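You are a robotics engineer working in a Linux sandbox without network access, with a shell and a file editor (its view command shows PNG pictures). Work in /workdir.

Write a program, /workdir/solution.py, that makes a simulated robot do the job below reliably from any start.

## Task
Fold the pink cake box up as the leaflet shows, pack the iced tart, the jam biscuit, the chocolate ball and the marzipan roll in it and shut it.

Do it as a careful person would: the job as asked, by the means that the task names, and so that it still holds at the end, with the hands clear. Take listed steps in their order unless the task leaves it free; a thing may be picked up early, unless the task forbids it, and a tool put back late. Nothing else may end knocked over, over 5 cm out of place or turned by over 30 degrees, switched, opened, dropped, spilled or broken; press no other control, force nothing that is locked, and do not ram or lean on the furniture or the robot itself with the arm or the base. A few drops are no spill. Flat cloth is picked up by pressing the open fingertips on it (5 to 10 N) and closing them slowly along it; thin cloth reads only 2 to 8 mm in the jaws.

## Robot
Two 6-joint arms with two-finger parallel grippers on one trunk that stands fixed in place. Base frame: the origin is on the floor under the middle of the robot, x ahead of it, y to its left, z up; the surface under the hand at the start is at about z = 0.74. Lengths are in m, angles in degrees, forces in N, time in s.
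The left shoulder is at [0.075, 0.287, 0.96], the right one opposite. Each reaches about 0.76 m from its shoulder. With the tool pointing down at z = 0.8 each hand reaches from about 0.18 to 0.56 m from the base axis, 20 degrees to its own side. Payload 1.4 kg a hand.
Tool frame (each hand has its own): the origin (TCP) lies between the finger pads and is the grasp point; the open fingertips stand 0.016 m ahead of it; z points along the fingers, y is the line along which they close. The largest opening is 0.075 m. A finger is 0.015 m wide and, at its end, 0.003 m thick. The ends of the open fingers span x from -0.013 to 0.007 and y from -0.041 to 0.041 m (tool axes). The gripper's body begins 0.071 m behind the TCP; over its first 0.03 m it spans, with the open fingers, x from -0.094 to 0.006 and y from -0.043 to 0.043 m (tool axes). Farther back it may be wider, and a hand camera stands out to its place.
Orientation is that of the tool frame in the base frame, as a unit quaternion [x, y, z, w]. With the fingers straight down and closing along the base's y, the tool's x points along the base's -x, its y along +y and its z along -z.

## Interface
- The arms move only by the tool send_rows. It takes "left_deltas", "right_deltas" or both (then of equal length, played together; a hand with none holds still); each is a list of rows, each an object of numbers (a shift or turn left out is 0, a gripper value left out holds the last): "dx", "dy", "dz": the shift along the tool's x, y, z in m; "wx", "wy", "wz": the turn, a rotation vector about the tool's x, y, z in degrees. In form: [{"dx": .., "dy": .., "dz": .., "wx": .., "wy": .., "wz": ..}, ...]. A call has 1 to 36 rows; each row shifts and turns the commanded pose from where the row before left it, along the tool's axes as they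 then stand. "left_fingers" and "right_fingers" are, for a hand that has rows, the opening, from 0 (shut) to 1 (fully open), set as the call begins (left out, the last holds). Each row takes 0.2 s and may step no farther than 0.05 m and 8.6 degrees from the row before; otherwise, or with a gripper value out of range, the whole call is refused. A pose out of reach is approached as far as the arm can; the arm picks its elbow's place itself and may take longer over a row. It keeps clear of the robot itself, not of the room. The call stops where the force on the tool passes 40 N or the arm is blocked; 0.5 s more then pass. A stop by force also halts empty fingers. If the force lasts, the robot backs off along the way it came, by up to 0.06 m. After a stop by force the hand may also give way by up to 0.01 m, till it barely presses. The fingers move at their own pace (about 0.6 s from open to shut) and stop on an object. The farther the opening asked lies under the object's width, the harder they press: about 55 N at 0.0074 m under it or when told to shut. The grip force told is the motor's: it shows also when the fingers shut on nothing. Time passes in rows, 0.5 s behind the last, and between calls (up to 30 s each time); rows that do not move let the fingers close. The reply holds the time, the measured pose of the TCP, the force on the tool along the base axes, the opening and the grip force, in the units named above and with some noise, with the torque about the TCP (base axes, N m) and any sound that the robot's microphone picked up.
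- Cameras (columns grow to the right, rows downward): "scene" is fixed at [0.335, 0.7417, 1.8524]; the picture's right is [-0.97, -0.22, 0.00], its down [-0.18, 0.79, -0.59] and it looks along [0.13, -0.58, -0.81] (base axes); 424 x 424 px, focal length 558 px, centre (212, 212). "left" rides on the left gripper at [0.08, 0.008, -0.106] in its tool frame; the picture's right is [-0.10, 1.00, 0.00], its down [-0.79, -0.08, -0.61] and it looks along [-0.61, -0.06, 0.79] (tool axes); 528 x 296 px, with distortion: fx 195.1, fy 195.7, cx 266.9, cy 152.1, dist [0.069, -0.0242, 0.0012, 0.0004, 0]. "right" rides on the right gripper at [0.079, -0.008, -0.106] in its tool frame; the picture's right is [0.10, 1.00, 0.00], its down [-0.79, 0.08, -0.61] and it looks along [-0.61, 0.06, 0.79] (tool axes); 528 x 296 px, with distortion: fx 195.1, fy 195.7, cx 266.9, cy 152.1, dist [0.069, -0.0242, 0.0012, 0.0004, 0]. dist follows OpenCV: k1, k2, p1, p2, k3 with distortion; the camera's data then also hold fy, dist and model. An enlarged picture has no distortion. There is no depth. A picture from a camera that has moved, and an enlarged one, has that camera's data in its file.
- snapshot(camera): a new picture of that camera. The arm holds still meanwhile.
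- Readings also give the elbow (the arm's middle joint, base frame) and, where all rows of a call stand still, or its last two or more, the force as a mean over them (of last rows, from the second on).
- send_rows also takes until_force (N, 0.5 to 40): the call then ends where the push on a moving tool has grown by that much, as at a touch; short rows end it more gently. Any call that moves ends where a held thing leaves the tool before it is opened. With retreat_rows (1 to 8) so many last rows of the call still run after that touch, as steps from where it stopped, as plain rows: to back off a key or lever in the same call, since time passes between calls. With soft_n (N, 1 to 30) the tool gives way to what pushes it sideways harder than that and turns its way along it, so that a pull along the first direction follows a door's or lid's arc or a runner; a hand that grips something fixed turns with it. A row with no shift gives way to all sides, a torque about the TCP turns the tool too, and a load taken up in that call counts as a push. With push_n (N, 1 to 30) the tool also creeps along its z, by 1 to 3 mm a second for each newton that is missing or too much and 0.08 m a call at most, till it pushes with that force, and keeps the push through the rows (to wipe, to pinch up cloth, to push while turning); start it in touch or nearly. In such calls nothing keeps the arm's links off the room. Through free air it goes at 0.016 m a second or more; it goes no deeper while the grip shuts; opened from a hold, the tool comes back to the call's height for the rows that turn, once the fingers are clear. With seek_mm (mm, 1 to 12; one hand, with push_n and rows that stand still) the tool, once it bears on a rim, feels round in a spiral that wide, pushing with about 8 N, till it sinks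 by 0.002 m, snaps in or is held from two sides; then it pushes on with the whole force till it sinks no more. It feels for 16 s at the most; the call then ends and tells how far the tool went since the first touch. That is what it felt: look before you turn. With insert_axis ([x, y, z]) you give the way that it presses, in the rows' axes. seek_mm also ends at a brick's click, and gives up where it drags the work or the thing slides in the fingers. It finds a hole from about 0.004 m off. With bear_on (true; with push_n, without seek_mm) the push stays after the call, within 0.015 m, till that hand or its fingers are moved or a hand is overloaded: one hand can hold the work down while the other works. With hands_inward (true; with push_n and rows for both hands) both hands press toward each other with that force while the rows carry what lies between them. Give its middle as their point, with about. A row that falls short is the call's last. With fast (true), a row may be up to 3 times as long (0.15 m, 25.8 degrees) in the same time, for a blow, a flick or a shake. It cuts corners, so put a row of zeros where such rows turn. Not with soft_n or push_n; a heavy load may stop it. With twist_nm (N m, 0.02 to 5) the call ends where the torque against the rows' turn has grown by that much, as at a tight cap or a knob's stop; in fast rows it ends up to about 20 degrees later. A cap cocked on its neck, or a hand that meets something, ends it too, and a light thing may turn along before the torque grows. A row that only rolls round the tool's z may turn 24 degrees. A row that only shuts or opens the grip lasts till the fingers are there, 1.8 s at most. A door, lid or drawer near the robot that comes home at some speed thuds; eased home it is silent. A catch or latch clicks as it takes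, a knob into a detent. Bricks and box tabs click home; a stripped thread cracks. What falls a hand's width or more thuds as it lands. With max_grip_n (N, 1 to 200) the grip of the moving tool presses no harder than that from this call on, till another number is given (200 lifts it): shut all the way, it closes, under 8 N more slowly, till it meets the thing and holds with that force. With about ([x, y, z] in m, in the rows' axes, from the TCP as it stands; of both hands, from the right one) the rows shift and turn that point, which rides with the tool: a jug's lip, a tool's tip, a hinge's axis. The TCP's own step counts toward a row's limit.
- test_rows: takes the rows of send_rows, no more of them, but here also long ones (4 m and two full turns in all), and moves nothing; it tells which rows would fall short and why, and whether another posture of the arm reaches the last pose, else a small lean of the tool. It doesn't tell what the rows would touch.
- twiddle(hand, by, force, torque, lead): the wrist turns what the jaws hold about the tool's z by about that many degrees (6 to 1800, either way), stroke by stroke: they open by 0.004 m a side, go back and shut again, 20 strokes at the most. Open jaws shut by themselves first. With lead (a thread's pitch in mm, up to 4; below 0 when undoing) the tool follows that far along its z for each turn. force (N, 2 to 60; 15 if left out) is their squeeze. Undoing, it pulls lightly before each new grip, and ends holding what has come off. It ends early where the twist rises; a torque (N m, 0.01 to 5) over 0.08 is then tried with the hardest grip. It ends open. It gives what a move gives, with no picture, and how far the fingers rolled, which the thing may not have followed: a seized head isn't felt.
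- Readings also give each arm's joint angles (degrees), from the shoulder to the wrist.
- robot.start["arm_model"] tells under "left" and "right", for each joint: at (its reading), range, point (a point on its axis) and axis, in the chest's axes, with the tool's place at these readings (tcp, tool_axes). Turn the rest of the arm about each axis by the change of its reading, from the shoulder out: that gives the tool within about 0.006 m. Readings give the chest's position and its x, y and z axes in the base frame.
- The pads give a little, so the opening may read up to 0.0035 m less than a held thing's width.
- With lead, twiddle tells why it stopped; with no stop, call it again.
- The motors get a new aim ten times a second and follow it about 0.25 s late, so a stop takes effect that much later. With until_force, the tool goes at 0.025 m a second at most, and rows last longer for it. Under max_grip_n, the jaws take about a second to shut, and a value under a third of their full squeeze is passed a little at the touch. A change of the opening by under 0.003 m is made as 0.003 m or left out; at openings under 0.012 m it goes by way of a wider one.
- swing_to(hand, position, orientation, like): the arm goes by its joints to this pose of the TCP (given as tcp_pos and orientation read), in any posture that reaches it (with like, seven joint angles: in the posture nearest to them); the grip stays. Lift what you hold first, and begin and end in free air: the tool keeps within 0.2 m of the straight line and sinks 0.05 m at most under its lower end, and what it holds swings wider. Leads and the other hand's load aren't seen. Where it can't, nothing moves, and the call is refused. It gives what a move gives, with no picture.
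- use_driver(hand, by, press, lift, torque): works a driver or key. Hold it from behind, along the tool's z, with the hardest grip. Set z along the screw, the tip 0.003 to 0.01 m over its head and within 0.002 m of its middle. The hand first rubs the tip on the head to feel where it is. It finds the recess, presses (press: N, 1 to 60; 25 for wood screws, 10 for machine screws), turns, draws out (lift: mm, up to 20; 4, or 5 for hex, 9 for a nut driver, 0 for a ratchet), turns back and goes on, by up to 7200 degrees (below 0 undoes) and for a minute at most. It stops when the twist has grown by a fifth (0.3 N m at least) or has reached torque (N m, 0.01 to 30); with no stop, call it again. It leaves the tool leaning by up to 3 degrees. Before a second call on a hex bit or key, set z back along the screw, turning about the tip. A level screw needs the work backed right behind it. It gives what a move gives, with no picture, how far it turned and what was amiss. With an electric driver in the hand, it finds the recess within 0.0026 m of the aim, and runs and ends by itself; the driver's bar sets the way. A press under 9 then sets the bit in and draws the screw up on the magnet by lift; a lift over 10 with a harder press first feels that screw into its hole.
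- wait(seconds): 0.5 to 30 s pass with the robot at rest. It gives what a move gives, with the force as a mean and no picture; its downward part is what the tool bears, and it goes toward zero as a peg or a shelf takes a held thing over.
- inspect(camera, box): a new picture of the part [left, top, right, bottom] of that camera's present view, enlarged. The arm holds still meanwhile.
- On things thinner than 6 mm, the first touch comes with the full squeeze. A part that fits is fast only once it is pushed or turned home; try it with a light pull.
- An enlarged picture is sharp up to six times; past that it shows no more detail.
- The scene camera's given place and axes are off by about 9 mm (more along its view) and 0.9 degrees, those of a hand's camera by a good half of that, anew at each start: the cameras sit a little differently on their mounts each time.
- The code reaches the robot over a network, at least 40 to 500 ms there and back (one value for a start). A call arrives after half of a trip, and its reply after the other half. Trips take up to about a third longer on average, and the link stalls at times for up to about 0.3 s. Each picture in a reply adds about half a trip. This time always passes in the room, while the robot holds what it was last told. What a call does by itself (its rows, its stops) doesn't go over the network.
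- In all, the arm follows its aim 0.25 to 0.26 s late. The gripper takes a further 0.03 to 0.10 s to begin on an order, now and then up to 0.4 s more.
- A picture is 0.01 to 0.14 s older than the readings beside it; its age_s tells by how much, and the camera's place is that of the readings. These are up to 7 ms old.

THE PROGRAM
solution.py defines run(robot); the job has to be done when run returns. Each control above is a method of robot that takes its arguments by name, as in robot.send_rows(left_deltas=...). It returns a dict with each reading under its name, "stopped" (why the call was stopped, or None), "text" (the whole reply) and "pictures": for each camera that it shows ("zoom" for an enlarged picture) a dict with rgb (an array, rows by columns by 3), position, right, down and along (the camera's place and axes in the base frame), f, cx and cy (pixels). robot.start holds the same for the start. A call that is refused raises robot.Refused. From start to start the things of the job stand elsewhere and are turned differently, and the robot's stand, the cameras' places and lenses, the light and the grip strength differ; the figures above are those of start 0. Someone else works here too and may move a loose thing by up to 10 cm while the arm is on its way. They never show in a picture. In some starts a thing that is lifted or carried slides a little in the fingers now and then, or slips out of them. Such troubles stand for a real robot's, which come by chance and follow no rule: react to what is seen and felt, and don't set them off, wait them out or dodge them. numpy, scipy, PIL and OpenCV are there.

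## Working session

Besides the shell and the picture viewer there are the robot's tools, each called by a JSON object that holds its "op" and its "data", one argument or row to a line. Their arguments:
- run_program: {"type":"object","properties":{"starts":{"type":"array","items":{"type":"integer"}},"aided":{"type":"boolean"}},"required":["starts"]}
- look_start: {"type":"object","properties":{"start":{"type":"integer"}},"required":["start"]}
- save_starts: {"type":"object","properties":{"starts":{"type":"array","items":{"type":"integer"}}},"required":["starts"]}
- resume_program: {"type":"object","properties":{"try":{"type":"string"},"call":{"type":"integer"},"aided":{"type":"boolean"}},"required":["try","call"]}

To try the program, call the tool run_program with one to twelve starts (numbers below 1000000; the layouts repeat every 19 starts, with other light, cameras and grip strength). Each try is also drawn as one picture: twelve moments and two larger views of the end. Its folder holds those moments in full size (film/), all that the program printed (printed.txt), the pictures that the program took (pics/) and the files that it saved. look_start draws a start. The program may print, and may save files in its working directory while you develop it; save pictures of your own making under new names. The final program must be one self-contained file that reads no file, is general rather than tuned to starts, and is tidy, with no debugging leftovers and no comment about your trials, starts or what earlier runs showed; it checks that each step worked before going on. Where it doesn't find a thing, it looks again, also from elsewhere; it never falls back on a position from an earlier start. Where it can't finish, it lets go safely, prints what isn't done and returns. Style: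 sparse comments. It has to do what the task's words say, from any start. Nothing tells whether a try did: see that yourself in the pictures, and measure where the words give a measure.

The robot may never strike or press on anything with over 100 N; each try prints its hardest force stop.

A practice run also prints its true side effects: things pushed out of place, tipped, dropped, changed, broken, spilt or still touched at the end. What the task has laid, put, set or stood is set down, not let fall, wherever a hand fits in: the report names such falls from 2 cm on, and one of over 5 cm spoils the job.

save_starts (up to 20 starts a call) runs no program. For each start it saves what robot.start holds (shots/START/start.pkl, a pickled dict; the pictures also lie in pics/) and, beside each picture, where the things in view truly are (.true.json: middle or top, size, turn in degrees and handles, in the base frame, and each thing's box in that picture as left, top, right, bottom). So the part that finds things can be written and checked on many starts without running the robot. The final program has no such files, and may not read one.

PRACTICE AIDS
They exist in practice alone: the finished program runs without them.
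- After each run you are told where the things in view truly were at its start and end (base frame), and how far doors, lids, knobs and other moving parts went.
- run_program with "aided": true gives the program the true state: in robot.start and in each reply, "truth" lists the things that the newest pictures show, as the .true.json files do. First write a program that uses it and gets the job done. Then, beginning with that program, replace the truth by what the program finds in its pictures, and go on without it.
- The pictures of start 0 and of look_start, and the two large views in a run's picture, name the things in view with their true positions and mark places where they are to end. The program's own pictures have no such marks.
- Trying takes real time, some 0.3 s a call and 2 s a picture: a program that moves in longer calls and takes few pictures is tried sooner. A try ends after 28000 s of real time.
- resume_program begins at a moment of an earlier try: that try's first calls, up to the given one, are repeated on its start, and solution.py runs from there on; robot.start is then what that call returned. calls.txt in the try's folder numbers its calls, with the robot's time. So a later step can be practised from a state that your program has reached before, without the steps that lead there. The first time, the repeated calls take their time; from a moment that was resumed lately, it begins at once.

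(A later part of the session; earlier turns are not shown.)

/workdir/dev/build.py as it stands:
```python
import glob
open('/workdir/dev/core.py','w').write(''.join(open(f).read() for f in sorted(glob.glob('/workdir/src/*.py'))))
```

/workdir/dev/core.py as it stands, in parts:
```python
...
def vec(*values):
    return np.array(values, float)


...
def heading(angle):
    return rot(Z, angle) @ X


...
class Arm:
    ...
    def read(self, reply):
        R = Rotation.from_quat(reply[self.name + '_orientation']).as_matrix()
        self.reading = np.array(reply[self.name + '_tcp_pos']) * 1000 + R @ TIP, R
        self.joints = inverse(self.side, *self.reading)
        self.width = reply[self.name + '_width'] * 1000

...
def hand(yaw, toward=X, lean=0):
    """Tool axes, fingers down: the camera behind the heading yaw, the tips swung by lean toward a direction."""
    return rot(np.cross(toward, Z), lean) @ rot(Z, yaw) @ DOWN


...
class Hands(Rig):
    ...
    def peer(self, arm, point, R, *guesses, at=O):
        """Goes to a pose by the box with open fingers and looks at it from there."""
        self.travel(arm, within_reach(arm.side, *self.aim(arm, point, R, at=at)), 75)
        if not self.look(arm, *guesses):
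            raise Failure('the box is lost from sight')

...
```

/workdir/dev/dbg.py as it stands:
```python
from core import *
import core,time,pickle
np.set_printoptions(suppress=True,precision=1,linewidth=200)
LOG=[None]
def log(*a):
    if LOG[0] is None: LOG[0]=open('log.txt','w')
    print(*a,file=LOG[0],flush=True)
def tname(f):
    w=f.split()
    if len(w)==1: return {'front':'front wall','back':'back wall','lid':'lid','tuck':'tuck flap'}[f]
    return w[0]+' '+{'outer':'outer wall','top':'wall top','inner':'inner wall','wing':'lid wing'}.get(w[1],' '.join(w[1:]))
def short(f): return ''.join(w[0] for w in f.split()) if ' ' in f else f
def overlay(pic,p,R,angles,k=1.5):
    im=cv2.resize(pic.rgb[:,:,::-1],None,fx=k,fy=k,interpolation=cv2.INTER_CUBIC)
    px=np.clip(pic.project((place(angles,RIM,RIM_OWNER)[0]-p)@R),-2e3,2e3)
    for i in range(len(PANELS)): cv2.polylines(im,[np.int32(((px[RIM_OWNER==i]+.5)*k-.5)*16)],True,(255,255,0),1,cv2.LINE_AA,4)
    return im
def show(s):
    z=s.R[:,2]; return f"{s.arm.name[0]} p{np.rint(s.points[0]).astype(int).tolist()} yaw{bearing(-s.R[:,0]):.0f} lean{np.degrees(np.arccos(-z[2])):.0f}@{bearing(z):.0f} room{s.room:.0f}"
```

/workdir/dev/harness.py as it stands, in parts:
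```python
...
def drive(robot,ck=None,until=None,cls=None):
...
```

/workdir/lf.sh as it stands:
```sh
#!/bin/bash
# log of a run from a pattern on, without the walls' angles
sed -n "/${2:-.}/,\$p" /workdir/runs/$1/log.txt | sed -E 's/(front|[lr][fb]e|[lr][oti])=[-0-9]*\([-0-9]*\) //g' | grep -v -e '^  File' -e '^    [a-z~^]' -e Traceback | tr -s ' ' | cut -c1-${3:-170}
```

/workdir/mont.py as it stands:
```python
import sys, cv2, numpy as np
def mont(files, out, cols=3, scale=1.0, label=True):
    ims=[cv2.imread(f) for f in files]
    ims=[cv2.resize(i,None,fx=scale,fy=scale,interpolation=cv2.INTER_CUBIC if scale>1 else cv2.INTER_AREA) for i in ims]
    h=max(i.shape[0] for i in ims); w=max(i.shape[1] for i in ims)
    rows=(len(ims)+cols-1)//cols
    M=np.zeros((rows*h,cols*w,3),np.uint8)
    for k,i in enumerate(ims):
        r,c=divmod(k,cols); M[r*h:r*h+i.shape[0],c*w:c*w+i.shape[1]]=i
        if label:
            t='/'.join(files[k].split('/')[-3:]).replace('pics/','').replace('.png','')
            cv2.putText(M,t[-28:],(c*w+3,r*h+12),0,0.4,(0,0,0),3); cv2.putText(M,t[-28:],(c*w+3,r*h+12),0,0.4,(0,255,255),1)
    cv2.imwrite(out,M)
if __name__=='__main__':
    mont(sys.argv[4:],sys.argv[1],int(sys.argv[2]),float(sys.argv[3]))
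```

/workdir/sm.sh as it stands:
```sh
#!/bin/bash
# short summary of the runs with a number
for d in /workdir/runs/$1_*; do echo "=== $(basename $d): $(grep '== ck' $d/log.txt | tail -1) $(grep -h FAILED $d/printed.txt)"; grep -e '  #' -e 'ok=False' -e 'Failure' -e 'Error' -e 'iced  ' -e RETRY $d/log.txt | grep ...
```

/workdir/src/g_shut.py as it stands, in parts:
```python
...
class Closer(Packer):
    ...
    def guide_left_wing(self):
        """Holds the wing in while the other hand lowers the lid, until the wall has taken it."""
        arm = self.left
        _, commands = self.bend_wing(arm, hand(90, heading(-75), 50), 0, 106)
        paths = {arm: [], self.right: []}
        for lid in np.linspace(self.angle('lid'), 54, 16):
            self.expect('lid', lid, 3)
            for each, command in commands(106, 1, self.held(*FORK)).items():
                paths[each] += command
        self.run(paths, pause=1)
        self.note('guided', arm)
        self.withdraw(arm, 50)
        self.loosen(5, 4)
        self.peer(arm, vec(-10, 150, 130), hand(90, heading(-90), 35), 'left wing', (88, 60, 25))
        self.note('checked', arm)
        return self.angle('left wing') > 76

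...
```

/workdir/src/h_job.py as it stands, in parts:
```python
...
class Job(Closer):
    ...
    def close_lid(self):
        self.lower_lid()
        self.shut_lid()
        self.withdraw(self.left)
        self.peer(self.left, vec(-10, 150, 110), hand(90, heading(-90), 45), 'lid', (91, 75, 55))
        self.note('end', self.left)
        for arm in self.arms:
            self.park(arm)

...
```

View /workdir/m.png

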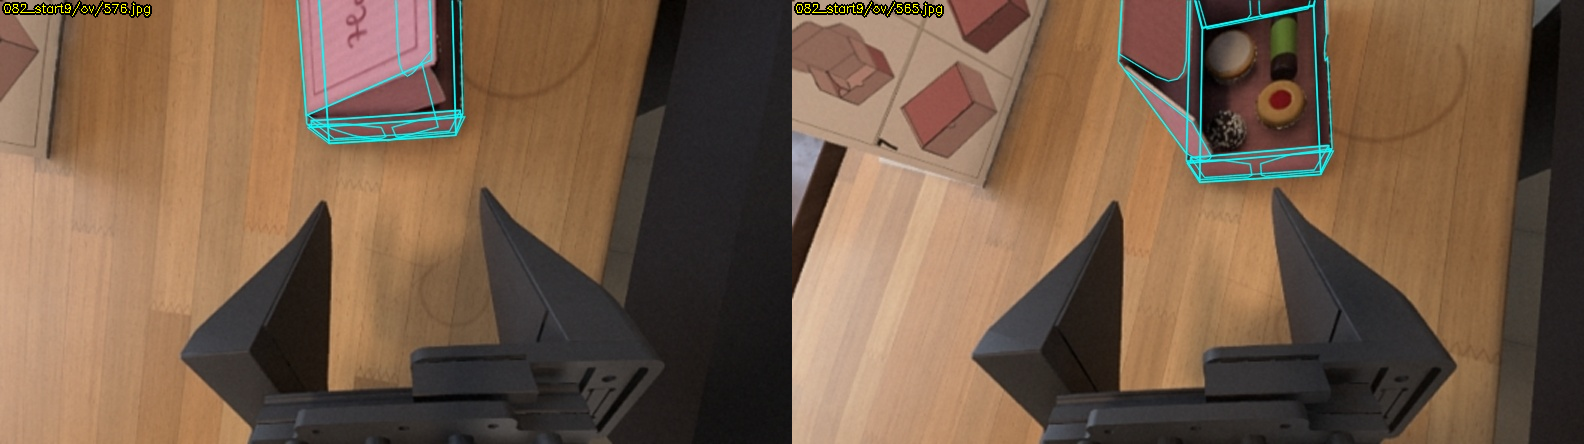

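```bash
cd /workdir; python3 - <<'EOF'
p='src/g_shut.py'; s=open(p).read()
s=s.replace("""self.peer(arm, vec(-10, 150, 130), hand(90, heading(-90), 35), 'left wing', (88, 60, 25))""","""self.peer(arm, vec(-10, 80, 190), hand(0, X, 5), 'left wing', (88, 55, 20), 3)""")
open(p,'w').write(s)
p='src/h_job.py'; s=open(p).read()
s=s.replace("""vec(-10, 150, 110), hand(90, heading(-90), 45), 'lid', (91, 75, 55))""","""vec(0, 170, 130), hand(-90, heading(-90), 42), 'lid', (91, 75, 55))""")
open(p,'w').write(s)
EOF
python3 dev/build.py
```

```text
(no output)
```

{"op": "resume_program", "data": {
  "try": "078_start9",
  "call": 549,
  "aided": true
}}

```text
start 9: the program ran to its end; ended at 1181 s after 58 calls; force stops 0; side effects: none; picture: runs/083_start9/film.png
truly, at the start (base frame, m): pink cake box middle [0.344, 0.248, 0.741], turned -80.0 degrees; iced tart middle [0.216, -0.127, 0.756], turned 2.0 degrees; pink cake box inside top [0.348, 0.248, 0.742], turned -80.0 degrees; jam biscuit middle [0.312, -0.123, 0.756], turned 2.0 degrees; chocolate ball middle [0.221, -0.247, 0.759], turned 2.0 degrees; marzipan roll middle [0.317, -0.243, 0.756], turned 8.0 degrees; cake sheet middle [0.266, -0.185, 0.744], turned 2.0 degrees; pink cake box right front ear middle [0.281, 0.121, 0.741], turned to -0.0 degrees (shut 90.0, open 0.0); pink cake box right outer wall middle [0.363, 0.132, 0.741], turned to -0.0 degrees (shut 90.0, open 0.0); pink cake box right wall top middle [0.368, 0.104, 0.741], turned to 0.0 degrees (shut 90.0, open 0.0); pink cake box right inner wall middle [0.373, 0.077, 0.741], turned to 0.0 degrees (shut 90.0, open 0.0); pink cake box front wall middle [0.261, 0.234, 0.741], turned to 0.0 degrees (shut 90.0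, open 0.0); pink cake box right back ear middle [0.445, 0.149, 0.741], turned to 0.0 degrees (shut 90.0, open 0.0); pink cake box back wall middle [0.427, 0.262, 0.741], turned to -0.0 degrees (shut 90.0, open 0.0); pink cake box left front ear middle [0.243, 0.346, 0.741], turned to -0.0 degrees (shut 90.0, open 0.0); pink cake box left outer wall middle [0.324, 0.363, 0.741], turned to -0.0 degrees (shut 90.0, open 0.0)
truly, at the end (base frame, m): cake sheet middle [0.266, -0.185, 0.744], turned 2.0 degrees; pink cake box left wall top middle [0.378, 0.219, 0.793], turned to 94.3 degrees (shut 90.0, open 0.0); pink cake box left outer wall middle [0.377, 0.221, 0.767], turned to 89.5 degrees (shut 90.0, open 0.0); pink cake box left lid wing middle [0.379, 0.213, 0.772], turned to 88.8 degrees (shut 90.0, open 0.0); pink cake box lid middle [0.418, 0.14, 0.791], turned to 90.6 degrees (shut 90.0, open 0.0); pink cake box tuck flap middle [0.369, 0.114, 0.766], turned to 92.5 degrees (shut 90.0, open 0.0); pink cake box front wall middle [0.366, 0.113, 0.767], turned to 89.1 degrees (shut 90.0, open 0.0); pink cake box right wall top middle [0.459, 0.061, 0.793], turned to 89.2 degrees (shut 90.0, open 0.0); pink cake box right outer wall middle [0.46, 0.059, 0.767], turned to 89.5 degrees (shut 90.0, open 0.0)
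truly, parts that move: pink cake box right front ear turns from 90 (shut) to 0 (open) degrees: -0 at the start, -0 to 89.5 on the way, 89.5 at the end; pink cake box right outer wall turns from 90 (shut) to 0 (open) degrees: -0 at the start, -0 to 89.5 on the way, 89.5 at the end; pink cake box right wall top turns from 90 (shut) to 0 (open) degrees: 0 at the start, 0 to 89.3 on the way, 89.2 at the end; pink cake box right inner wall turns from 90 (shut) to 0 (open) degrees: 0 at the start, 0 to 90 on the way, 90 at the end; pink cake box front wall turns from 90 (shut) to 0 (open) degrees: 0 at the start, 0 to 89.7 on the way, 89.1 at the end; pink cake box right back ear turns from 90 (shut) to 0 (open) degrees: 0 at the start, 0 to 89.5 on the way, 89.5 at the end; pink cake box back wall turns from 90 (shut) to 0 (open) degrees: -0 at the start, -0 to 91.5 on the way, 91.5 at the end; pink cake box left front ear turns from 90 (shut) to 0 (open) degrees: -0 at the start, -0 to 89.5 on the way, 89.5 at the end
```

```bash
cd /workdir; ./lf.sh 083_start9 guided; python3 mont.py m.png 2 0.8 $(ls runs/083_start9/ov/*[0-9].jpg | tail -3)
```

```text
573 1120s guided l [-16. 78. 71.3] f [ 0.3 -1.4 -0. ] w0 | lid=53(54) tuck=153(150) lw=104(55) rw=88(92) | [368 139 8] [360 140 10]
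576 1127s checked l [-14.1 80.7 188.6] f [-0. 0. 0.] w75 | lid=53(53) tuck=153(150) rw=88(93) | [367 140 8] [361 139 8]
578 1130s lowered r [-31.5 -5.4 86.2] f [-0. -0. 0.] w17 | lid=55(58) tuck=154(150) rw=88(93) | [412 137 24] [420 130 22]
 look#580 l ok=True shift 10 n192 sp0.000 bare0.04 su10 0.1s
580 1133s hover l [ 4.7 49.1 151.1] f [-0. -0. -0.] w75 | back=91(92) lid=55(55) tuck=154(150) rw=88(93) | [412 137 24] [414 134 24]
582 1136s low r [-32.8 -8.8 70.8] f [ 2.2 1.7 -1.9] w17 | lid=66(70) tuck=153(150) rw=88(93) | [414 138 24] [414 134 24]
584 1138s on lid l [-13.4 58.2 77.1] f [ 0.4 -0.4 -3.1] w0 | lid=71(70) tuck=152(150) rw=88(93) | [415 138 24] [414 134 24]
586 1140s opened r [-37.8 -12.1 62.9] f [1.7 1.6 0.4] w27 | lid=72(70) tuck=130(150) rw=88(93) | [418 140 27] [414 134 24]
588 1142s out 12 r [-47. -11.8 66.6] f [1.7 1.9 0.4] w27 | lid=73(71) tuck=116(150) rw=88(93) | [418 140 27] [414 134 24]
590 1144s out 24 r [-52.9 -10.5 77.3] f [0.5 1. 0.4] w27 | lid=75(73) tuck=100(150) rw=88(93) | [419 140 27] [414 134 24]
592 1146s out 40 r [-66.6 -10.8 85.5] f [ 1.7 2. -0.3] w27 | lid=78(75) tuck=99(150) rw=88(93) | [419 140 27] [414 134 24]
594 1147s right off r [-64.3 -11.1 118.6] f [ 1.9 2.1 -0.7] w27 | back=91(92) lid=78(75) tuck=99(150) rw=88(93) | [419 140 27] [414 134 24]
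596 1150s 85 l [-15.4 58. 57.1] f [-0.1 0.3 -1.5] w0 | back=91(92) lid=87(75) tuck=95(150) | [419 140 27] [414 134 24]
598 1152s 90 l [-15.9 58.9 51. ] f [-0. -0.3 -6.2] w0 | back=92(92) lid=91(75) tuck=93(150) | [419 140 27] [414 134 24]
600 1161s held l [-16. 58.8 51. ] f [ 0.1 -0.4 -6.4] w0 | back=92(92) lid=91(75) tuck=93(150) | [419 140 27] [414 134 24]
602 1166s up l [ 1.7 55.3 100. ] f [ 0.1 0.1 -1. ] w0 | back=92(92) lid=91(75) tuck=92(150) | [419 140 27] [414 134 24]
605 1172s end l [ 1.3 165.9 130.6] f [ 0. -0. -0.] w75 | tuck=92(95) | [419 140 27] [411 135 25]
== ck close_lid call 607 t 1181.0
```

View /workdir/m.png

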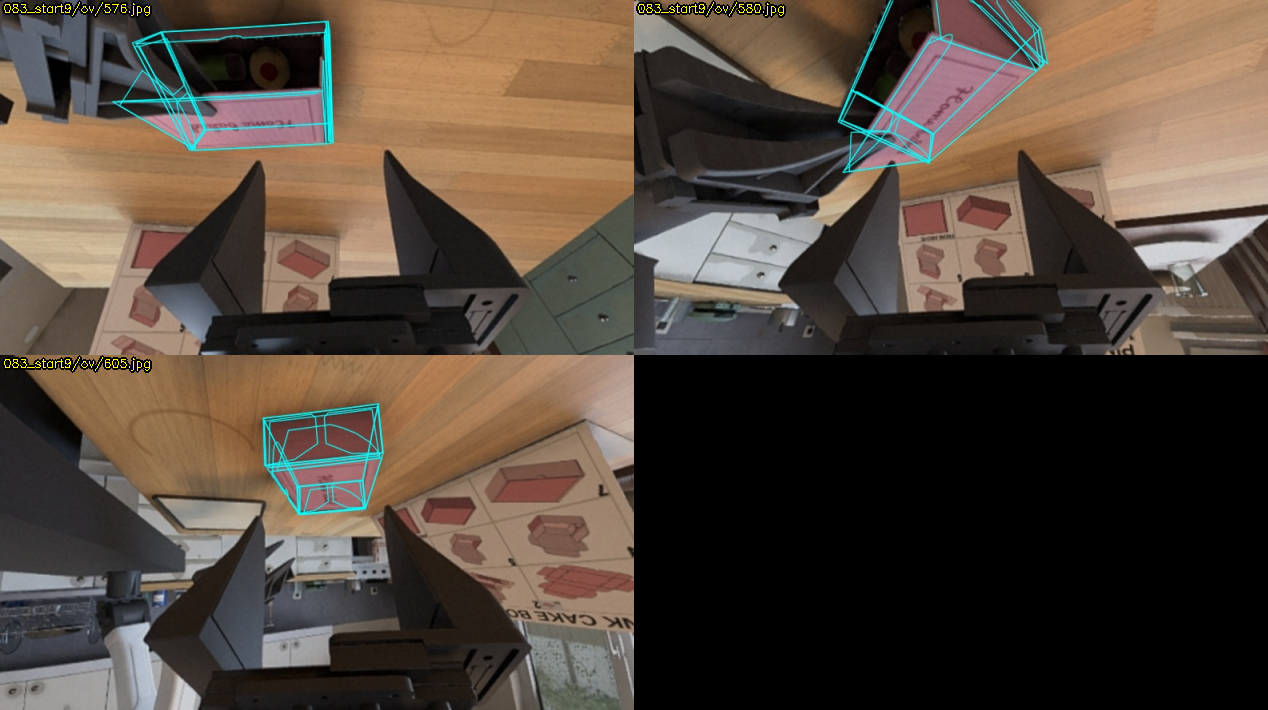

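```bash
cd /workdir; cp -r src bak/src_084; cat > solution.py <<'EOF'
import sys; sys.path.insert(0,'/workdir/dev')
from harness import *
@guard
def run(robot): drive(robot)
EOF
cp solution.py drv.py; sed -i "s/-e RETRY/-e RETRY -e '  F '/" sm.sh
```

```text
(no output)
```

{"op": "run_program", "data": {
  "starts": [3,8,10,11,12,14],
  "aided": true
}}

```text
start 3: the program ran to its end; ended at 819 s after 492 calls; force stops 0; side effects: none; picture: runs/084_start3/film.png
truly, at the start (base frame, m): pink cake box middle [0.323, 0.16, 0.741], turned -58.0 degrees; iced tart middle [0.476, -0.259, 0.756], turned 148.0 degrees; pink cake box inside top [0.326, 0.162, 0.742], turned -58.0 degrees; jam biscuit middle [0.394, -0.209, 0.756], turned 148.0 degrees; chocolate ball middle [0.539, -0.158, 0.759], turned 148.0 degrees; marzipan roll middle [0.458, -0.107, 0.756], turned 154.0 degrees; pink cake box right front ear middle [0.312, 0.02, 0.741], turned to -0.0 degrees (shut 90.0, open 0.0); pink cake box right outer wall middle [0.384, 0.061, 0.741], turned to -0.0 degrees (shut 90.0, open 0.0); pink cake box front wall middle [0.251, 0.116, 0.741], turned to 0.0 degrees (shut 90.0, open 0.0); pink cake box right wall top middle [0.399, 0.036, 0.741], turned to 0.0 degrees (shut 90.0, open 0.0); pink cake box right inner wall middle [0.414, 0.013, 0.741], turned to 0.0 degrees (shut 90.0, open 0.0); pink cake box right back ear middle [0.453, 0.107, 0.741], turned to 0.0 degrees (shut 90.0, open 0.0); pink cake box back wall middle [0.395, 0.205, 0.741], turned to -0.0 degrees (shut 90.0, open 0.0); pink cake box left front ear middle [0.192, 0.214, 0.741], turned to -0.0 degrees (shut 90.0, open 0.0); pink cake box left outer wall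 middle [0.261, 0.26, 0.741], turned to -0.0 degrees (shut 90.0, open 0.0); pink cake box right lid wing middle [0.521, 0.163, 0.741], turned to 0.0 degrees (shut 90.0, open 0.0)
truly, at the end (base frame, m): pink cake box middle [0.281, 0.234, 0.741], turned -53.0 degrees; iced tart middle [0.318, 0.225, 0.754], turned -144.0 degrees; pink cake box inside top [0.284, 0.236, 0.742], turned -53.0 degrees; jam biscuit middle [0.463, -0.258, 0.756], turned 2.0 degrees; chocolate ball middle [0.54, -0.158, 0.759], turned 148.0 degrees; cake sheet middle [0.467, -0.183, 0.744], turned 148.0 degrees; pink cake box left lid wing middle [0.298, 0.374, 0.839], turned to 11.2 degrees (shut 90.0, open 0.0); pink cake box tuck flap middle [0.404, 0.327, 0.893], turned to 0.3 degrees (shut 90.0, open 0.0); pink cake box lid middle [0.36, 0.294, 0.834], turned to -42.9 degrees (shut 90.0, open 0.0); pink cake box left wall top middle [0.227, 0.304, 0.793], turned to 90.4 degrees (shut 90.0, open 0.0); pink cake box left outer wall middle [0.226, 0.306, 0.767], turned to 89.5 degrees (shut 90.0, open 0.0); pink cake box back wall middle [0.328, 0.269, 0.767], turned to 89.2 degrees (shut 90.0, open 0.0); pink cake box left front ear middle [0.201, 0.284, 0.766], turned to 89.5 degrees (shut 90.0, open 0.0); pink cake box right lid wing middle [0.423, 0.214, 0.836], turned to 0.3 degrees (shut 90.0, open 0.0); pink cake box front wall middle [0.234, 0.198, 0.767], turned to 89.3 degrees (shut 90.0, open 0.0); pink cake box right wall top middle [0.335, 0.163, 0.793], turned to 90.0 degrees (shut 90.0, open 0.0)
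truly, parts that move: pink cake box right front ear turns from 90 (shut) to 0 (open) degrees: -0 at the start, -9 to 144.9 on the way, 89.5 at the end; pink cake box right outer wall turns from 90 (shut) to 0 (open) degrees: -0 at the start, -0.1 to 90.5 on the way, 89.5 at the end; pink cake box front wall turns from 90 (shut) to 0 (open) degrees: 0 at the start, 0 to 145.1 on the way, 89.3 at the end; pink cake box right wall top turns from 90 (shut) to 0 (open) degrees: 0 at the start, 0 to 103.6 on the way, 90 at the end; pink cake box right inner wall turns from 90 (shut) to 0 (open) degrees: 0 at the start, 0 to 108.3 on the way, 90.2 at the end; pink cake box right back ear turns from 90 (shut) to 0 (open) degrees: 0 at the start, -0.5 to 148.3 on the way, 89.5 at the end; pink cake box back wall turns from 90 (shut) to 0 (open) degrees: -0 at the start, -0.2 to 137.3 on the way, 89.2 at the end; pink cake box left front ear turns from 90 (shut) to 0 (open) degrees: -0 at the start, -9 to 152.1 on the way, 89.5 at the end
FAILED in pack

start 8: the program ran to its end; ended at 1010 s after 552 calls; force stops 0; side effects: none; picture: runs/084_start8/film.png
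truly, at the start (base frame, m): pink cake box middle [0.335, 0.27, 0.741], turned -84.0 degrees; iced tart middle [0.466, -0.228, 0.756], turned -125.0 degrees; pink cake box inside top [0.339, 0.27, 0.742], turned -84.0 degrees; jam biscuit middle [0.41, -0.306, 0.756], turned -125.0 degrees; chocolate ball middle [0.368, -0.158, 0.759], turned -125.0 degrees; marzipan roll middle [0.312, -0.237, 0.756], turned -119.0 degrees; cake sheet middle [0.389, -0.232, 0.744], turned -125.0 degrees; pink cake box right front ear middle [0.266, 0.147, 0.741], turned to -0.0 degrees (shut 90.0, open 0.0); pink cake box right outer wall middle [0.348, 0.153, 0.741], turned to -0.0 degrees (shut 90.0, open 0.0); pink cake box right wall top middle [0.352, 0.125, 0.741], turned to 0.0 degrees (shut 90.0, open 0.0); pink cake box right inner wall middle [0.355, 0.098, 0.741], turned to 0.0 degrees (shut 90.0, open 0.0); pink cake box front wall middle [0.252, 0.26, 0.741], turned to 0.0 degrees (shut 90.0, open 0.0); pink cake box right back ear middle [0.431, 0.166, 0.741], turned to 0.0 degrees (shut 90.0, open 0.0); pink cake box back wall middle [0.419, 0.279, 0.741], turned to -0.0 degrees (shut 90.0, open 0.0); pink cake box right lid wing middle [0.516, 0.188, 0.741], turned to 0.0 degrees (shut 90.0, open 0.0); pink cake box left front ear middle [0.24, 0.374, 0.741], turned to -0.0 degrees (shut 90.0, open 0.0)
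truly, at the end (base frame, m): cake sheet middle [0.389, -0.232, 0.744], turned -125.0 degrees; pink cake box left wall top middle [0.386, 0.219, 0.793], turned to 89.1 degrees (shut 90.0, open 0.0); pink cake box left outer wall middle [0.385, 0.221, 0.767], turned to 89.5 degrees (shut 90.0, open 0.0); pink cake box lid middle [0.423, 0.138, 0.791], turned to 90.6 degrees (shut 90.0, open 0.0); pink cake box tuck flap middle [0.372, 0.115, 0.766], turned to 91.7 degrees (shut 90.0, open 0.0); pink cake box front wall middle [0.37, 0.114, 0.767], turned to 89.0 degrees (shut 90.0, open 0.0); pink cake box right wall top middle [0.46, 0.058, 0.793], turned to 91.3 degrees (shut 90.0, open 0.0); pink cake box right outer wall middle [0.461, 0.056, 0.767], turned to 89.5 degrees (shut 90.0, open 0.0); pink cake box right lid wing middle [0.456, 0.062, 0.772], turned to 88.8 degrees (shut 90.0, open 0.0); pink cake box right inner wall middle [0.459, 0.06, 0.767], turned to 87.9 degrees (shut 90.0, open 0.0)
truly, parts that move: pink cake box right front ear turns from 90 (shut) to 0 (open) degrees: -0 at the start, -9.2 to 144.3 on the way, 89.5 at the end; pink cake box right outer wall turns from 90 (shut) to 0 (open) degrees: -0 at the start, -0 to 90.5 on the way, 89.5 at the end; pink cake box right wall top turns from 90 (shut) to 0 (open) degrees: 0 at the start, -0.6 to 102.3 on the way, 91.3 at the end; pink cake box right inner wall turns from 90 (shut) to 0 (open) degrees: 0 at the start, -0.5 to 108.4 on the way, 87.9 at the end; pink cake box front wall turns from 90 (shut) to 0 (open) degrees: 0 at the start, 0 to 145.2 on the way, 89 at the end; pink cake box right back ear turns from 90 (shut) to 0 (open) degrees: 0 at the start, -0.9 to 146.5 on the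 way, 89.5 at the end; pink cake box back wall turns from 90 (shut) to 0 (open) degrees: -0 at the start, -0.2 to 137.5 on the way, 91.5 at the end; pink cake box right lid wing turns from 90 (shut) to 0 (open) degrees: 0 at the start, 0 to 137.7 on the way, 88.8 at the end

start 10: the program ran to its end; ended at 1015 s after 538 calls; force stops 0; side effects: none; picture: runs/084_start10/film.png
truly, at the start (base frame, m): pink cake box middle [0.304, 0.107, 0.741], turned -93.0 degrees; iced tart middle [0.414, -0.267, 0.756], turned 144.0 degrees; pink cake box inside top [0.308, 0.107, 0.742], turned -93.0 degrees; jam biscuit middle [0.336, -0.211, 0.756], turned 144.0 degrees; chocolate ball middle [0.484, -0.17, 0.759], turned 144.0 degrees; marzipan roll middle [0.406, -0.114, 0.756], turned 150.0 degrees; pink cake box right front ear middle [0.216, -0.002, 0.741], turned to -0.0 degrees (shut 90.0, open 0.0); pink cake box right outer wall middle [0.298, -0.009, 0.741], turned to -0.0 degrees (shut 90.0, open 0.0); pink cake box front wall middle [0.22, 0.112, 0.741], turned to 0.0 degrees (shut 90.0, open 0.0); pink cake box right wall top middle [0.297, -0.038, 0.741], turned to 0.0 degrees (shut 90.0, open 0.0); pink cake box right inner wall middle [0.296, -0.066, 0.741], turned to 0.0 degrees (shut 90.0, open 0.0); pink cake box right back ear middle [0.381, -0.01, 0.741], turned to 0.0 degrees (shut 90.0, open 0.0); pink cake box back wall middle [0.388, 0.103, 0.741], turned to -0.0 degrees (shut 90.0, open 0.0); pink cake box left front ear middle [0.227, 0.225, 0.741], turned to -0.0 degrees (shut 90.0, open 0.0); pink cake box left outer wall middle [0.31, 0.224, 0.741], turned to -0.0 degrees (shut 90.0, open 0.0); pink cake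 box left wall top middle [0.311, 0.253, 0.741], turned to 0.0 degrees (shut 90.0, open 0.0)
truly, at the end (base frame, m): cake sheet middle [0.41, -0.191, 0.744], turned 144.0 degrees; pink cake box left wall top middle [0.37, 0.232, 0.793], turned to 89.5 degrees (shut 90.0, open 0.0); pink cake box left outer wall middle [0.369, 0.234, 0.767], turned to 89.5 degrees (shut 90.0, open 0.0); pink cake box left lid wing middle [0.371, 0.226, 0.772], turned to 88.8 degrees (shut 90.0, open 0.0); pink cake box lid middle [0.412, 0.154, 0.791], turned to 90.6 degrees (shut 90.0, open 0.0); pink cake box back wall middle [0.463, 0.181, 0.767], turned to 91.5 degrees (shut 90.0, open 0.0); pink cake box tuck flap middle [0.363, 0.128, 0.766], turned to 93.3 degrees (shut 90.0, open 0.0); pink cake box front wall middle [0.36, 0.126, 0.767], turned to 89.1 degrees (shut 90.0, open 0.0); pink cake box right wall top middle [0.454, 0.076, 0.793], turned to 89.0 degrees (shut 90.0, open 0.0)
truly, parts that move: pink cake box right front ear turns from 90 (shut) to 0 (open) degrees: -0 at the start, -9.5 to 145.5 on the way, 89.5 at the end; pink cake box right outer wall turns from 90 (shut) to 0 (open) degrees: -0 at the start, -0.1 to 90.5 on the way, 89.5 at the end; pink cake box front wall turns from 90 (shut) to 0 (open) degrees: 0 at the start, 0 to 145.3 on the way, 89.1 at the end; pink cake box right wall top turns from 90 (shut) to 0 (open) degrees: 0 at the start, 0 to 102.8 on the way, 89 at the end; pink cake box right inner wall turns from 90 (shut) to 0 (open) degrees: 0 at the start, 0 to 96 on the way, 90.2 at the end; pink cake box right back ear turns from 90 (shut) to 0 (open) degrees: 0 at the start, -6.2 to 149.8 on the way, 89.5 at the end; pink cake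 box back wall turns from 90 (shut) to 0 (open) degrees: -0 at the start, -0.2 to 140.6 on the way, 91.5 at the end; pink cake box left front ear turns from 90 (shut) to 0 (open) degrees: -0 at the start, -9.5 to 147.1 on the way, 89.5 at the end

start 11: the program ran to its end; ended at 1171 s after 593 calls; force stops 1, the hardest at 40 N; side effects: none; picture: runs/084_start11/film.png
truly, at the start (base frame, m): pink cake box middle [0.336, 0.183, 0.741], turned -122.0 degrees; iced tart middle [0.547, -0.304, 0.756], turned -168.0 degrees; pink cake box inside top [0.339, 0.181, 0.742], turned -122.0 degrees; jam biscuit middle [0.453, -0.323, 0.756], turned -168.0 degrees; chocolate ball middle [0.522, -0.186, 0.759], turned -168.0 degrees; marzipan roll middle [0.428, -0.206, 0.756], turned -162.0 degrees; pink cake box right wall top middle [0.259, 0.06, 0.741], turned to 0.0 degrees (shut 90.0, open 0.0); pink cake box right inner wall middle [0.244, 0.036, 0.741], turned to 0.0 degrees (shut 90.0, open 0.0); pink cake box right outer wall middle [0.274, 0.084, 0.741], turned to -0.0 degrees (shut 90.0, open 0.0); pink cake box right back ear middle [0.346, 0.042, 0.741], turned to 0.0 degrees (shut 90.0, open 0.0); pink cake box right front ear middle [0.205, 0.13, 0.741], turned to -0.0 degrees (shut 90.0, open 0.0); pink cake box back wall middle [0.407, 0.138, 0.741], turned to -0.0 degrees (shut 90.0, open 0.0); pink cake box right lid wing middle [0.426, 0.007, 0.741], turned to 0.0 degrees (shut 90.0, open 0.0); pink cake box front wall middle [0.264, 0.228, 0.741], turned to 0.0 degrees (shut 90.0, open 0.0); pink cake box lid middle [0.478, 0.094, 0.741], turned to -0.0 degrees (shut 90.0, open 0.0); pink cake box left outer wall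 middle [0.398, 0.282, 0.741], turned to -0.0 degrees (shut 90.0, open 0.0)
truly, at the end (base frame, m): cake sheet middle [0.488, -0.255, 0.744], turned -168.0 degrees; pink cake box left wall top middle [0.379, 0.227, 0.793], turned to 89.5 degrees (shut 90.0, open 0.0); pink cake box left outer wall middle [0.378, 0.229, 0.767], turned to 89.5 degrees (shut 90.0, open 0.0); pink cake box left inner wall middle [0.38, 0.225, 0.768], turned to 89.7 degrees (shut 90.0, open 0.0); pink cake box left lid wing middle [0.38, 0.221, 0.771], turned to 88.8 degrees (shut 90.0, open 0.0); pink cake box lid middle [0.416, 0.147, 0.791], turned to 90.7 degrees (shut 90.0, open 0.0); pink cake box tuck flap middle [0.366, 0.124, 0.766], turned to 93.4 degrees (shut 90.0, open 0.0); pink cake box front wall middle [0.363, 0.122, 0.767], turned to 89.1 degrees (shut 90.0, open 0.0); pink cake box right wall top middle [0.454, 0.066, 0.793], turned to 91.0 degrees (shut 90.0, open 0.0); pink cake box right outer wall middle [0.455, 0.064, 0.767], turned to 89.5 degrees (shut 90.0, open 0.0); pink cake box right lid wing middle [0.45, 0.071, 0.771], turned to 88.8 degrees (shut 90.0, open 0.0); pink cake box right inner wall middle [0.453, 0.069, 0.767], turned to 88.2 degrees (shut 90.0, open 0.0)
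truly, parts that move: pink cake box right wall top turns from 90 (shut) to 0 (open) degrees: 0 at the start, -0.1 to 103.2 on the way, 91 at the end; pink cake box right inner wall turns from 90 (shut) to 0 (open) degrees: 0 at the start, -0.1 to 106.7 on the way, 88.2 at the end; pink cake box right outer wall turns from 90 (shut) to 0 (open) degrees: -0 at the start, -0 to 90.4 on the way, 89.5 at the end; pink cake box right back ear turns from 90 (shut) to 0 (open) degrees: 0 at the start, -2.5 to 145.9 on the way, 89.5 at the end; pink cake box right front ear turns from 90 (shut) to 0 (open) degrees: -0 at the start, -9.9 to 141.5 on the way, 89.5 at the end; pink cake box back wall turns from 90 (shut) to 0 (open) degrees: -0 at the start, -0.3 to 138.5 on the way, 91.5 at the end; pink cake box right lid wing turns from 90 (shut) to 0 (open) degrees: 0 at the start, 0 to 144.9 on the way, 88.8 at the end; pink cake box front wall turns from 90 (shut) to 0 (open) degrees: 0 at the start, 0 to 145.6 on the way, 89.1 at the end

start 12: the program ran to its end; ended at 88 s after 50 calls; force stops 0; side effects: none; picture: runs/084_start12/film.png
truly, at the start (base frame, m): pink cake box middle [0.324, 0.172, 0.741], turned -120.0 degrees; iced tart middle [0.492, -0.21, 0.757], turned 155.0 degrees; pink cake box inside top [0.328, 0.17, 0.742], turned -120.0 degrees; jam biscuit middle [0.405, -0.17, 0.757], turned 155.0 degrees; chocolate ball middle [0.542, -0.101, 0.76], turned 155.0 degrees; marzipan roll middle [0.455, -0.061, 0.758], turned 161.0 degrees; pink cake box right outer wall middle [0.266, 0.07, 0.741], turned to 0.0 degrees (shut 90.0, open 0.0); pink cake box front wall middle [0.251, 0.214, 0.741], turned to 0.0 degrees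 (shut 90.0, open 0.0); pink cake box back wall middle [0.398, 0.129, 0.741], turned to 0.0 degrees (shut 90.0, open 0.0); pink cake box right wall top middle [0.252, 0.046, 0.741], turned to 0.0 degrees (shut 90.0, open 0.0); pink cake box right front ear middle [0.196, 0.114, 0.741], turned to 0.0 degrees (shut 90.0, open 0.0); pink cake box right back ear middle [0.339, 0.031, 0.741], turned to 0.0 degrees (shut 90.0, open 0.0); pink cake box right inner wall middle [0.238, 0.022, 0.741], turned to 0.0 degrees (shut 90.0, open 0.0); pink cake box left outer wall middle [0.383, 0.273, 0.741], turned to -0.0 degrees (shut 90.0, open 0.0); pink cake box left front ear middle [0.309, 0.312, 0.741], turned to -0.0 degrees (shut 90.0, open 0.0); pink cake box left back ear middle [0.453, 0.229, 0.741], turned to -0.0 degrees (shut 90.0, open 0.0)
truly, at the end (base frame, m): pink cake box middle [0.41, 0.273, 0.741], turned -139.0 degrees; iced tart middle [0.493, -0.206, 0.756], turned 154.0 degrees; pink cake box inside top [0.413, 0.27, 0.742], turned -139.0 degrees; jam biscuit middle [0.406, -0.164, 0.756], turned 154.0 degrees; chocolate ball middle [0.545, -0.098, 0.759], turned 154.0 degrees; marzipan roll middle [0.459, -0.056, 0.756], turned 160.0 degrees; pink cake box back wall middle [0.466, 0.209, 0.741], turned to -0.0 degrees (shut 90.0, open 0.0); pink cake box front wall middle [0.354, 0.336, 0.741], turned to 0.2 degrees (shut 90.0, open 0.0); pink cake box left outer wall middle [0.498, 0.35, 0.741], turned to 0.0 degrees (shut 90.0, open 0.0); pink cake box right outer wall middle [0.322, 0.195, 0.741], turned to 0.0 degrees (shut 90.0, open 0.0); pink cake box left back ear middle [0.55, 0.286, 0.741], turned to 0.0 degrees (shut 90.0, open 0.0);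 pink cake box left wall top middle [0.519, 0.369, 0.741], turned to -0.0 degrees (shut 90.0, open 0.0); pink cake box left front ear middle [0.441, 0.41, 0.741], turned to 0.0 degrees (shut 90.0, open 0.0); pink cake box right back ear middle [0.379, 0.135, 0.741], turned to 0.3 degrees (shut 90.0, open 0.0); pink cake box right front ear middle [0.269, 0.26, 0.741], turned to 0.0 degrees (shut 90.0, open 0.0); pink cake box right wall top middle [0.301, 0.177, 0.741], turned to 0.0 degrees (shut 90.0, open 0.0)
truly, parts that move: pink cake box right outer wall turns from 90 (shut) to 0 (open) degrees: 0 at the start, 0 to 0 on the way, 0 at the end; pink cake box front wall turns from 90 (shut) to 0 (open) degrees: 0 at the start, 0 to 0.2 on the way, 0.2 at the end; pink cake box back wall turns from 90 (shut) to 0 (open) degrees: 0 at the start, 0 to 0.1 on the way, -0 at the end; pink cake box right wall top turns from 90 (shut) to 0 (open) degrees: 0 at the start, 0 to 0 on the way, 0 at the end; pink cake box right front ear turns from 90 (shut) to 0 (open) degrees: 0 at the start, 0 to 0 on the way, 0 at the end; pink cake box right back ear turns from 90 (shut) to 0 (open) degrees: 0 at the start, 0 to 0.3 on the way, 0.3 at the end; pink cake box right inner wall turns from 90 (shut) to 0 (open) degrees: 0 at the start, 0 to 0 on the way, 0 at the end; pink cake box left outer wall turns from 90 (shut) to 0 (open) degrees: -0 at the start, -0 to -0 on the way, 0 at the end
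FAILED in find_blank

start 14: the program ran to its end; ended at 942 s after 566 calls; force stops 0; side effects: none; picture: runs/084_start14/film.png
truly, at the start (base frame, m): pink cake box middle [0.372, 0.25, 0.741], turned -90.0 degrees; iced tart middle [0.373, -0.064, 0.756], turned 8.0 degrees; pink cake box inside top [0.376, 0.25, 0.742], turned -90.0 degrees; jam biscuit middle [0.468, -0.05, 0.756], turned 8.0 degrees; chocolate ball middle [0.391, -0.183, 0.759], turned 8.0 degrees; marzipan roll middle [0.486, -0.169, 0.756], turned 14.0 degrees; pink cake box front wall middle [0.288, 0.25, 0.741], turned to 0.0 degrees (shut 90.0, open 0.0); pink cake box back wall middle [0.456, 0.25, 0.741], turned to -0.0 degrees (shut 90.0, open 0.0); pink cake box right outer wall middle [0.372, 0.133, 0.741], turned to -0.0 degrees (shut 90.0, open 0.0); pink cake box left outer wall middle [0.371, 0.367, 0.741], turned to -0.0 degrees (shut 90.0, open 0.0); pink cake box right front ear middle [0.289, 0.136, 0.741], turned to -0.0 degrees (shut 90.0, open 0.0); pink cake box right back ear middle [0.455, 0.136, 0.741], turned to 0.0 degrees (shut 90.0, open 0.0); pink cake box right wall top middle [0.372, 0.105, 0.741], turned to 0.0 degrees (shut 90.0, open 0.0); pink cake box left front ear middle [0.288, 0.364, 0.741], turned to -0.0 degrees (shut 90.0, open 0.0); pink cake box left back ear middle [0.454, 0.364, 0.741], turned to 0.0 degrees (shut 90.0, open 0.0); pink cake box left wall top middle [0.371, 0.395, 0.741], turned to 0.0 degrees (shut 90.0, open 0.0)
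truly, at the end (base frame, m): pink cake box left wall top middle [0.377, 0.209, 0.793], turned to 89.3 degrees (shut 90.0, open 0.0); cake sheet middle [0.416, -0.125, 0.744], turned 13.0 degrees; pink cake box left outer wall middle [0.376, 0.211, 0.767], turned to 89.5 degrees (shut 90.0, open 0.0); pink cake box left inner wall middle [0.378, 0.206, 0.768], turned to 89.9 degrees (shut 90.0, open 0.0); pink cake box lid middle [0.412, 0.127, 0.791], turned to 90.8 degrees (shut 90.0, open 0.0); pink cake box tuck flap middle [0.363, 0.106, 0.766], turned to 96.0 degrees (shut 90.0, open 0.0); pink cake box front wall middle [0.358, 0.104, 0.767], turned to 89.2 degrees (shut 90.0, open 0.0); pink cake box right wall top middle [0.447, 0.046, 0.793], turned to 90.0 degrees (shut 90.0, open 0.0); pink cake box right outer wall middle [0.448, 0.044, 0.767], turned to 89.5 degrees (shut 90.0, open 0.0); pink cake box right lid wing middle [0.443, 0.051, 0.771], turned to 90.1 degrees (shut 90.0, open 0.0); pink cake box right inner wall middle [0.446, 0.049, 0.767], turned to 89.2 degrees (shut 90.0, open 0.0)
truly, parts that move: pink cake box front wall turns from 90 (shut) to 0 (open) degrees: 0 at the start, 0 to 144.7 on the way, 89.2 at the end; pink cake box back wall turns from 90 (shut) to 0 (open) degrees: -0 at the start, -0.3 to 136.9 on the way, 91.5 at the end; pink cake box right outer wall turns from 90 (shut) to 0 (open) degrees: -0 at the start, -0 to 90.4 on the way, 89.5 at the end; pink cake box left outer wall turns from 90 (shut) to 0 (open) degrees: -0 at the start, -0 to 90 on the way, 89.5 at the end; pink cake box right front ear turns from 90 (shut) to 0 (open) degrees: -0 at the start, -8.2 to 144 on the way, 89.5 at the end; pink cake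 box right back ear turns from 90 (shut) to 0 (open) degrees: 0 at the start, -0.2 to 144.9 on the way, 89.5 at the end; pink cake box right wall top turns from 90 (shut) to 0 (open) degrees: 0 at the start, -0.1 to 102 on the way, 90 at the end; pink cake box left front ear turns from 90 (shut) to 0 (open) degrees: -0 at the start, -8.2 to 148.7 on the way, 89.5 at the end
```

```bash
cd /workdir; ./sm.sh 084 130 10
```

```text
=== 084_start10: == ck close_lid call 538 t 1014.5 
  # 263 ['stopped in row 4 (right hand): the held thing left the tool; the commanded pose is now the measured one'] 'stopped in ro
  # 302 ['stopped in row 3 (left hand): the held thing left the tool; the commanded pose is now the measured one'] 'stopped in row
   iced  [ 29.9 -34.5  13. ] t0 jam b [-21.1  24.8  13. ] t0 choco [37.3 44.4 16. ] t0 marzi [-28.2 -42.8  14. ] t18
 tuck=93(96) | [412 154  28]  [418 138  26]
=== 084_start11: == ck close_lid call 593 t 1171.0 
  # 75 ['stopped in row 1 (left hand): the force on the tool passed its limit at 40 N (the readings are from after the stop); the 
   iced  [ 25.9 -35.8  13. ] t0 jam b [-17.4  25.7  13. ] t0 choco [36.7 42.3 16. ] t0 marzi [-25.1 -36.5  13. ] t0
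 tuck=93(95) | [416 147  25]  [410 141  23]
=== 084_start12:  FAILED in find_blank
core.Failure: the blank does not slide into place
=== 084_start14: == ck close_lid call 566 t 941.8 
  # 394 ["right hand out of reach, approached as far as the arm can: row 12 (row 12: the arm would meet the robot's body; short by
  # 396 ["right hand out of reach, approached as far as the arm can: row 21 (row 21: the arm would meet the robot's body; short by
   iced  [ 27.1 -35.5  13. ] t0 jam b [-19.3  25.8  13. ] t0 choco [37.3 44.5 16. ] t0 marzi [-24.9 -36.3  13. ] t0
 tuck=96(95) | [412 128  23]  [406 133  26]
=== 084_start3: == ck set_box call 328 t 552.6 FAILED in pack
  # 261 ['stopped in row 4 (right hand): the held thing left the tool; the commanded pose is now the measured one'] 'stopped in ro
  # 300 ['stopped in row 3 (left hand): the held thing left the tool; the commanded pose is now the measured one'] 'stopped in row
core.Failure: the jam biscuit does not get into the box
=== 084_start8: == ck close_lid call 552 t 1009.6 
  # 274 ['stopped in row 4 (right hand): the held thing left the tool; the commanded pose is now the measured one'] 'stopped in ro
  # 322 ['stopped in row 3 (left hand): the held thing left the tool; the commanded pose is now the measured one'] 'stopped in row
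   iced  [ 25.7 -35.7  13. ] t0 jam b [-16.9  24.   13. ] t0 choco [36.9 42.3 16. ] t0 marzi [-26.1 -37.9  13. ] t0
 tuck=92(95) | [423 138  25]  [415 136  24]
```

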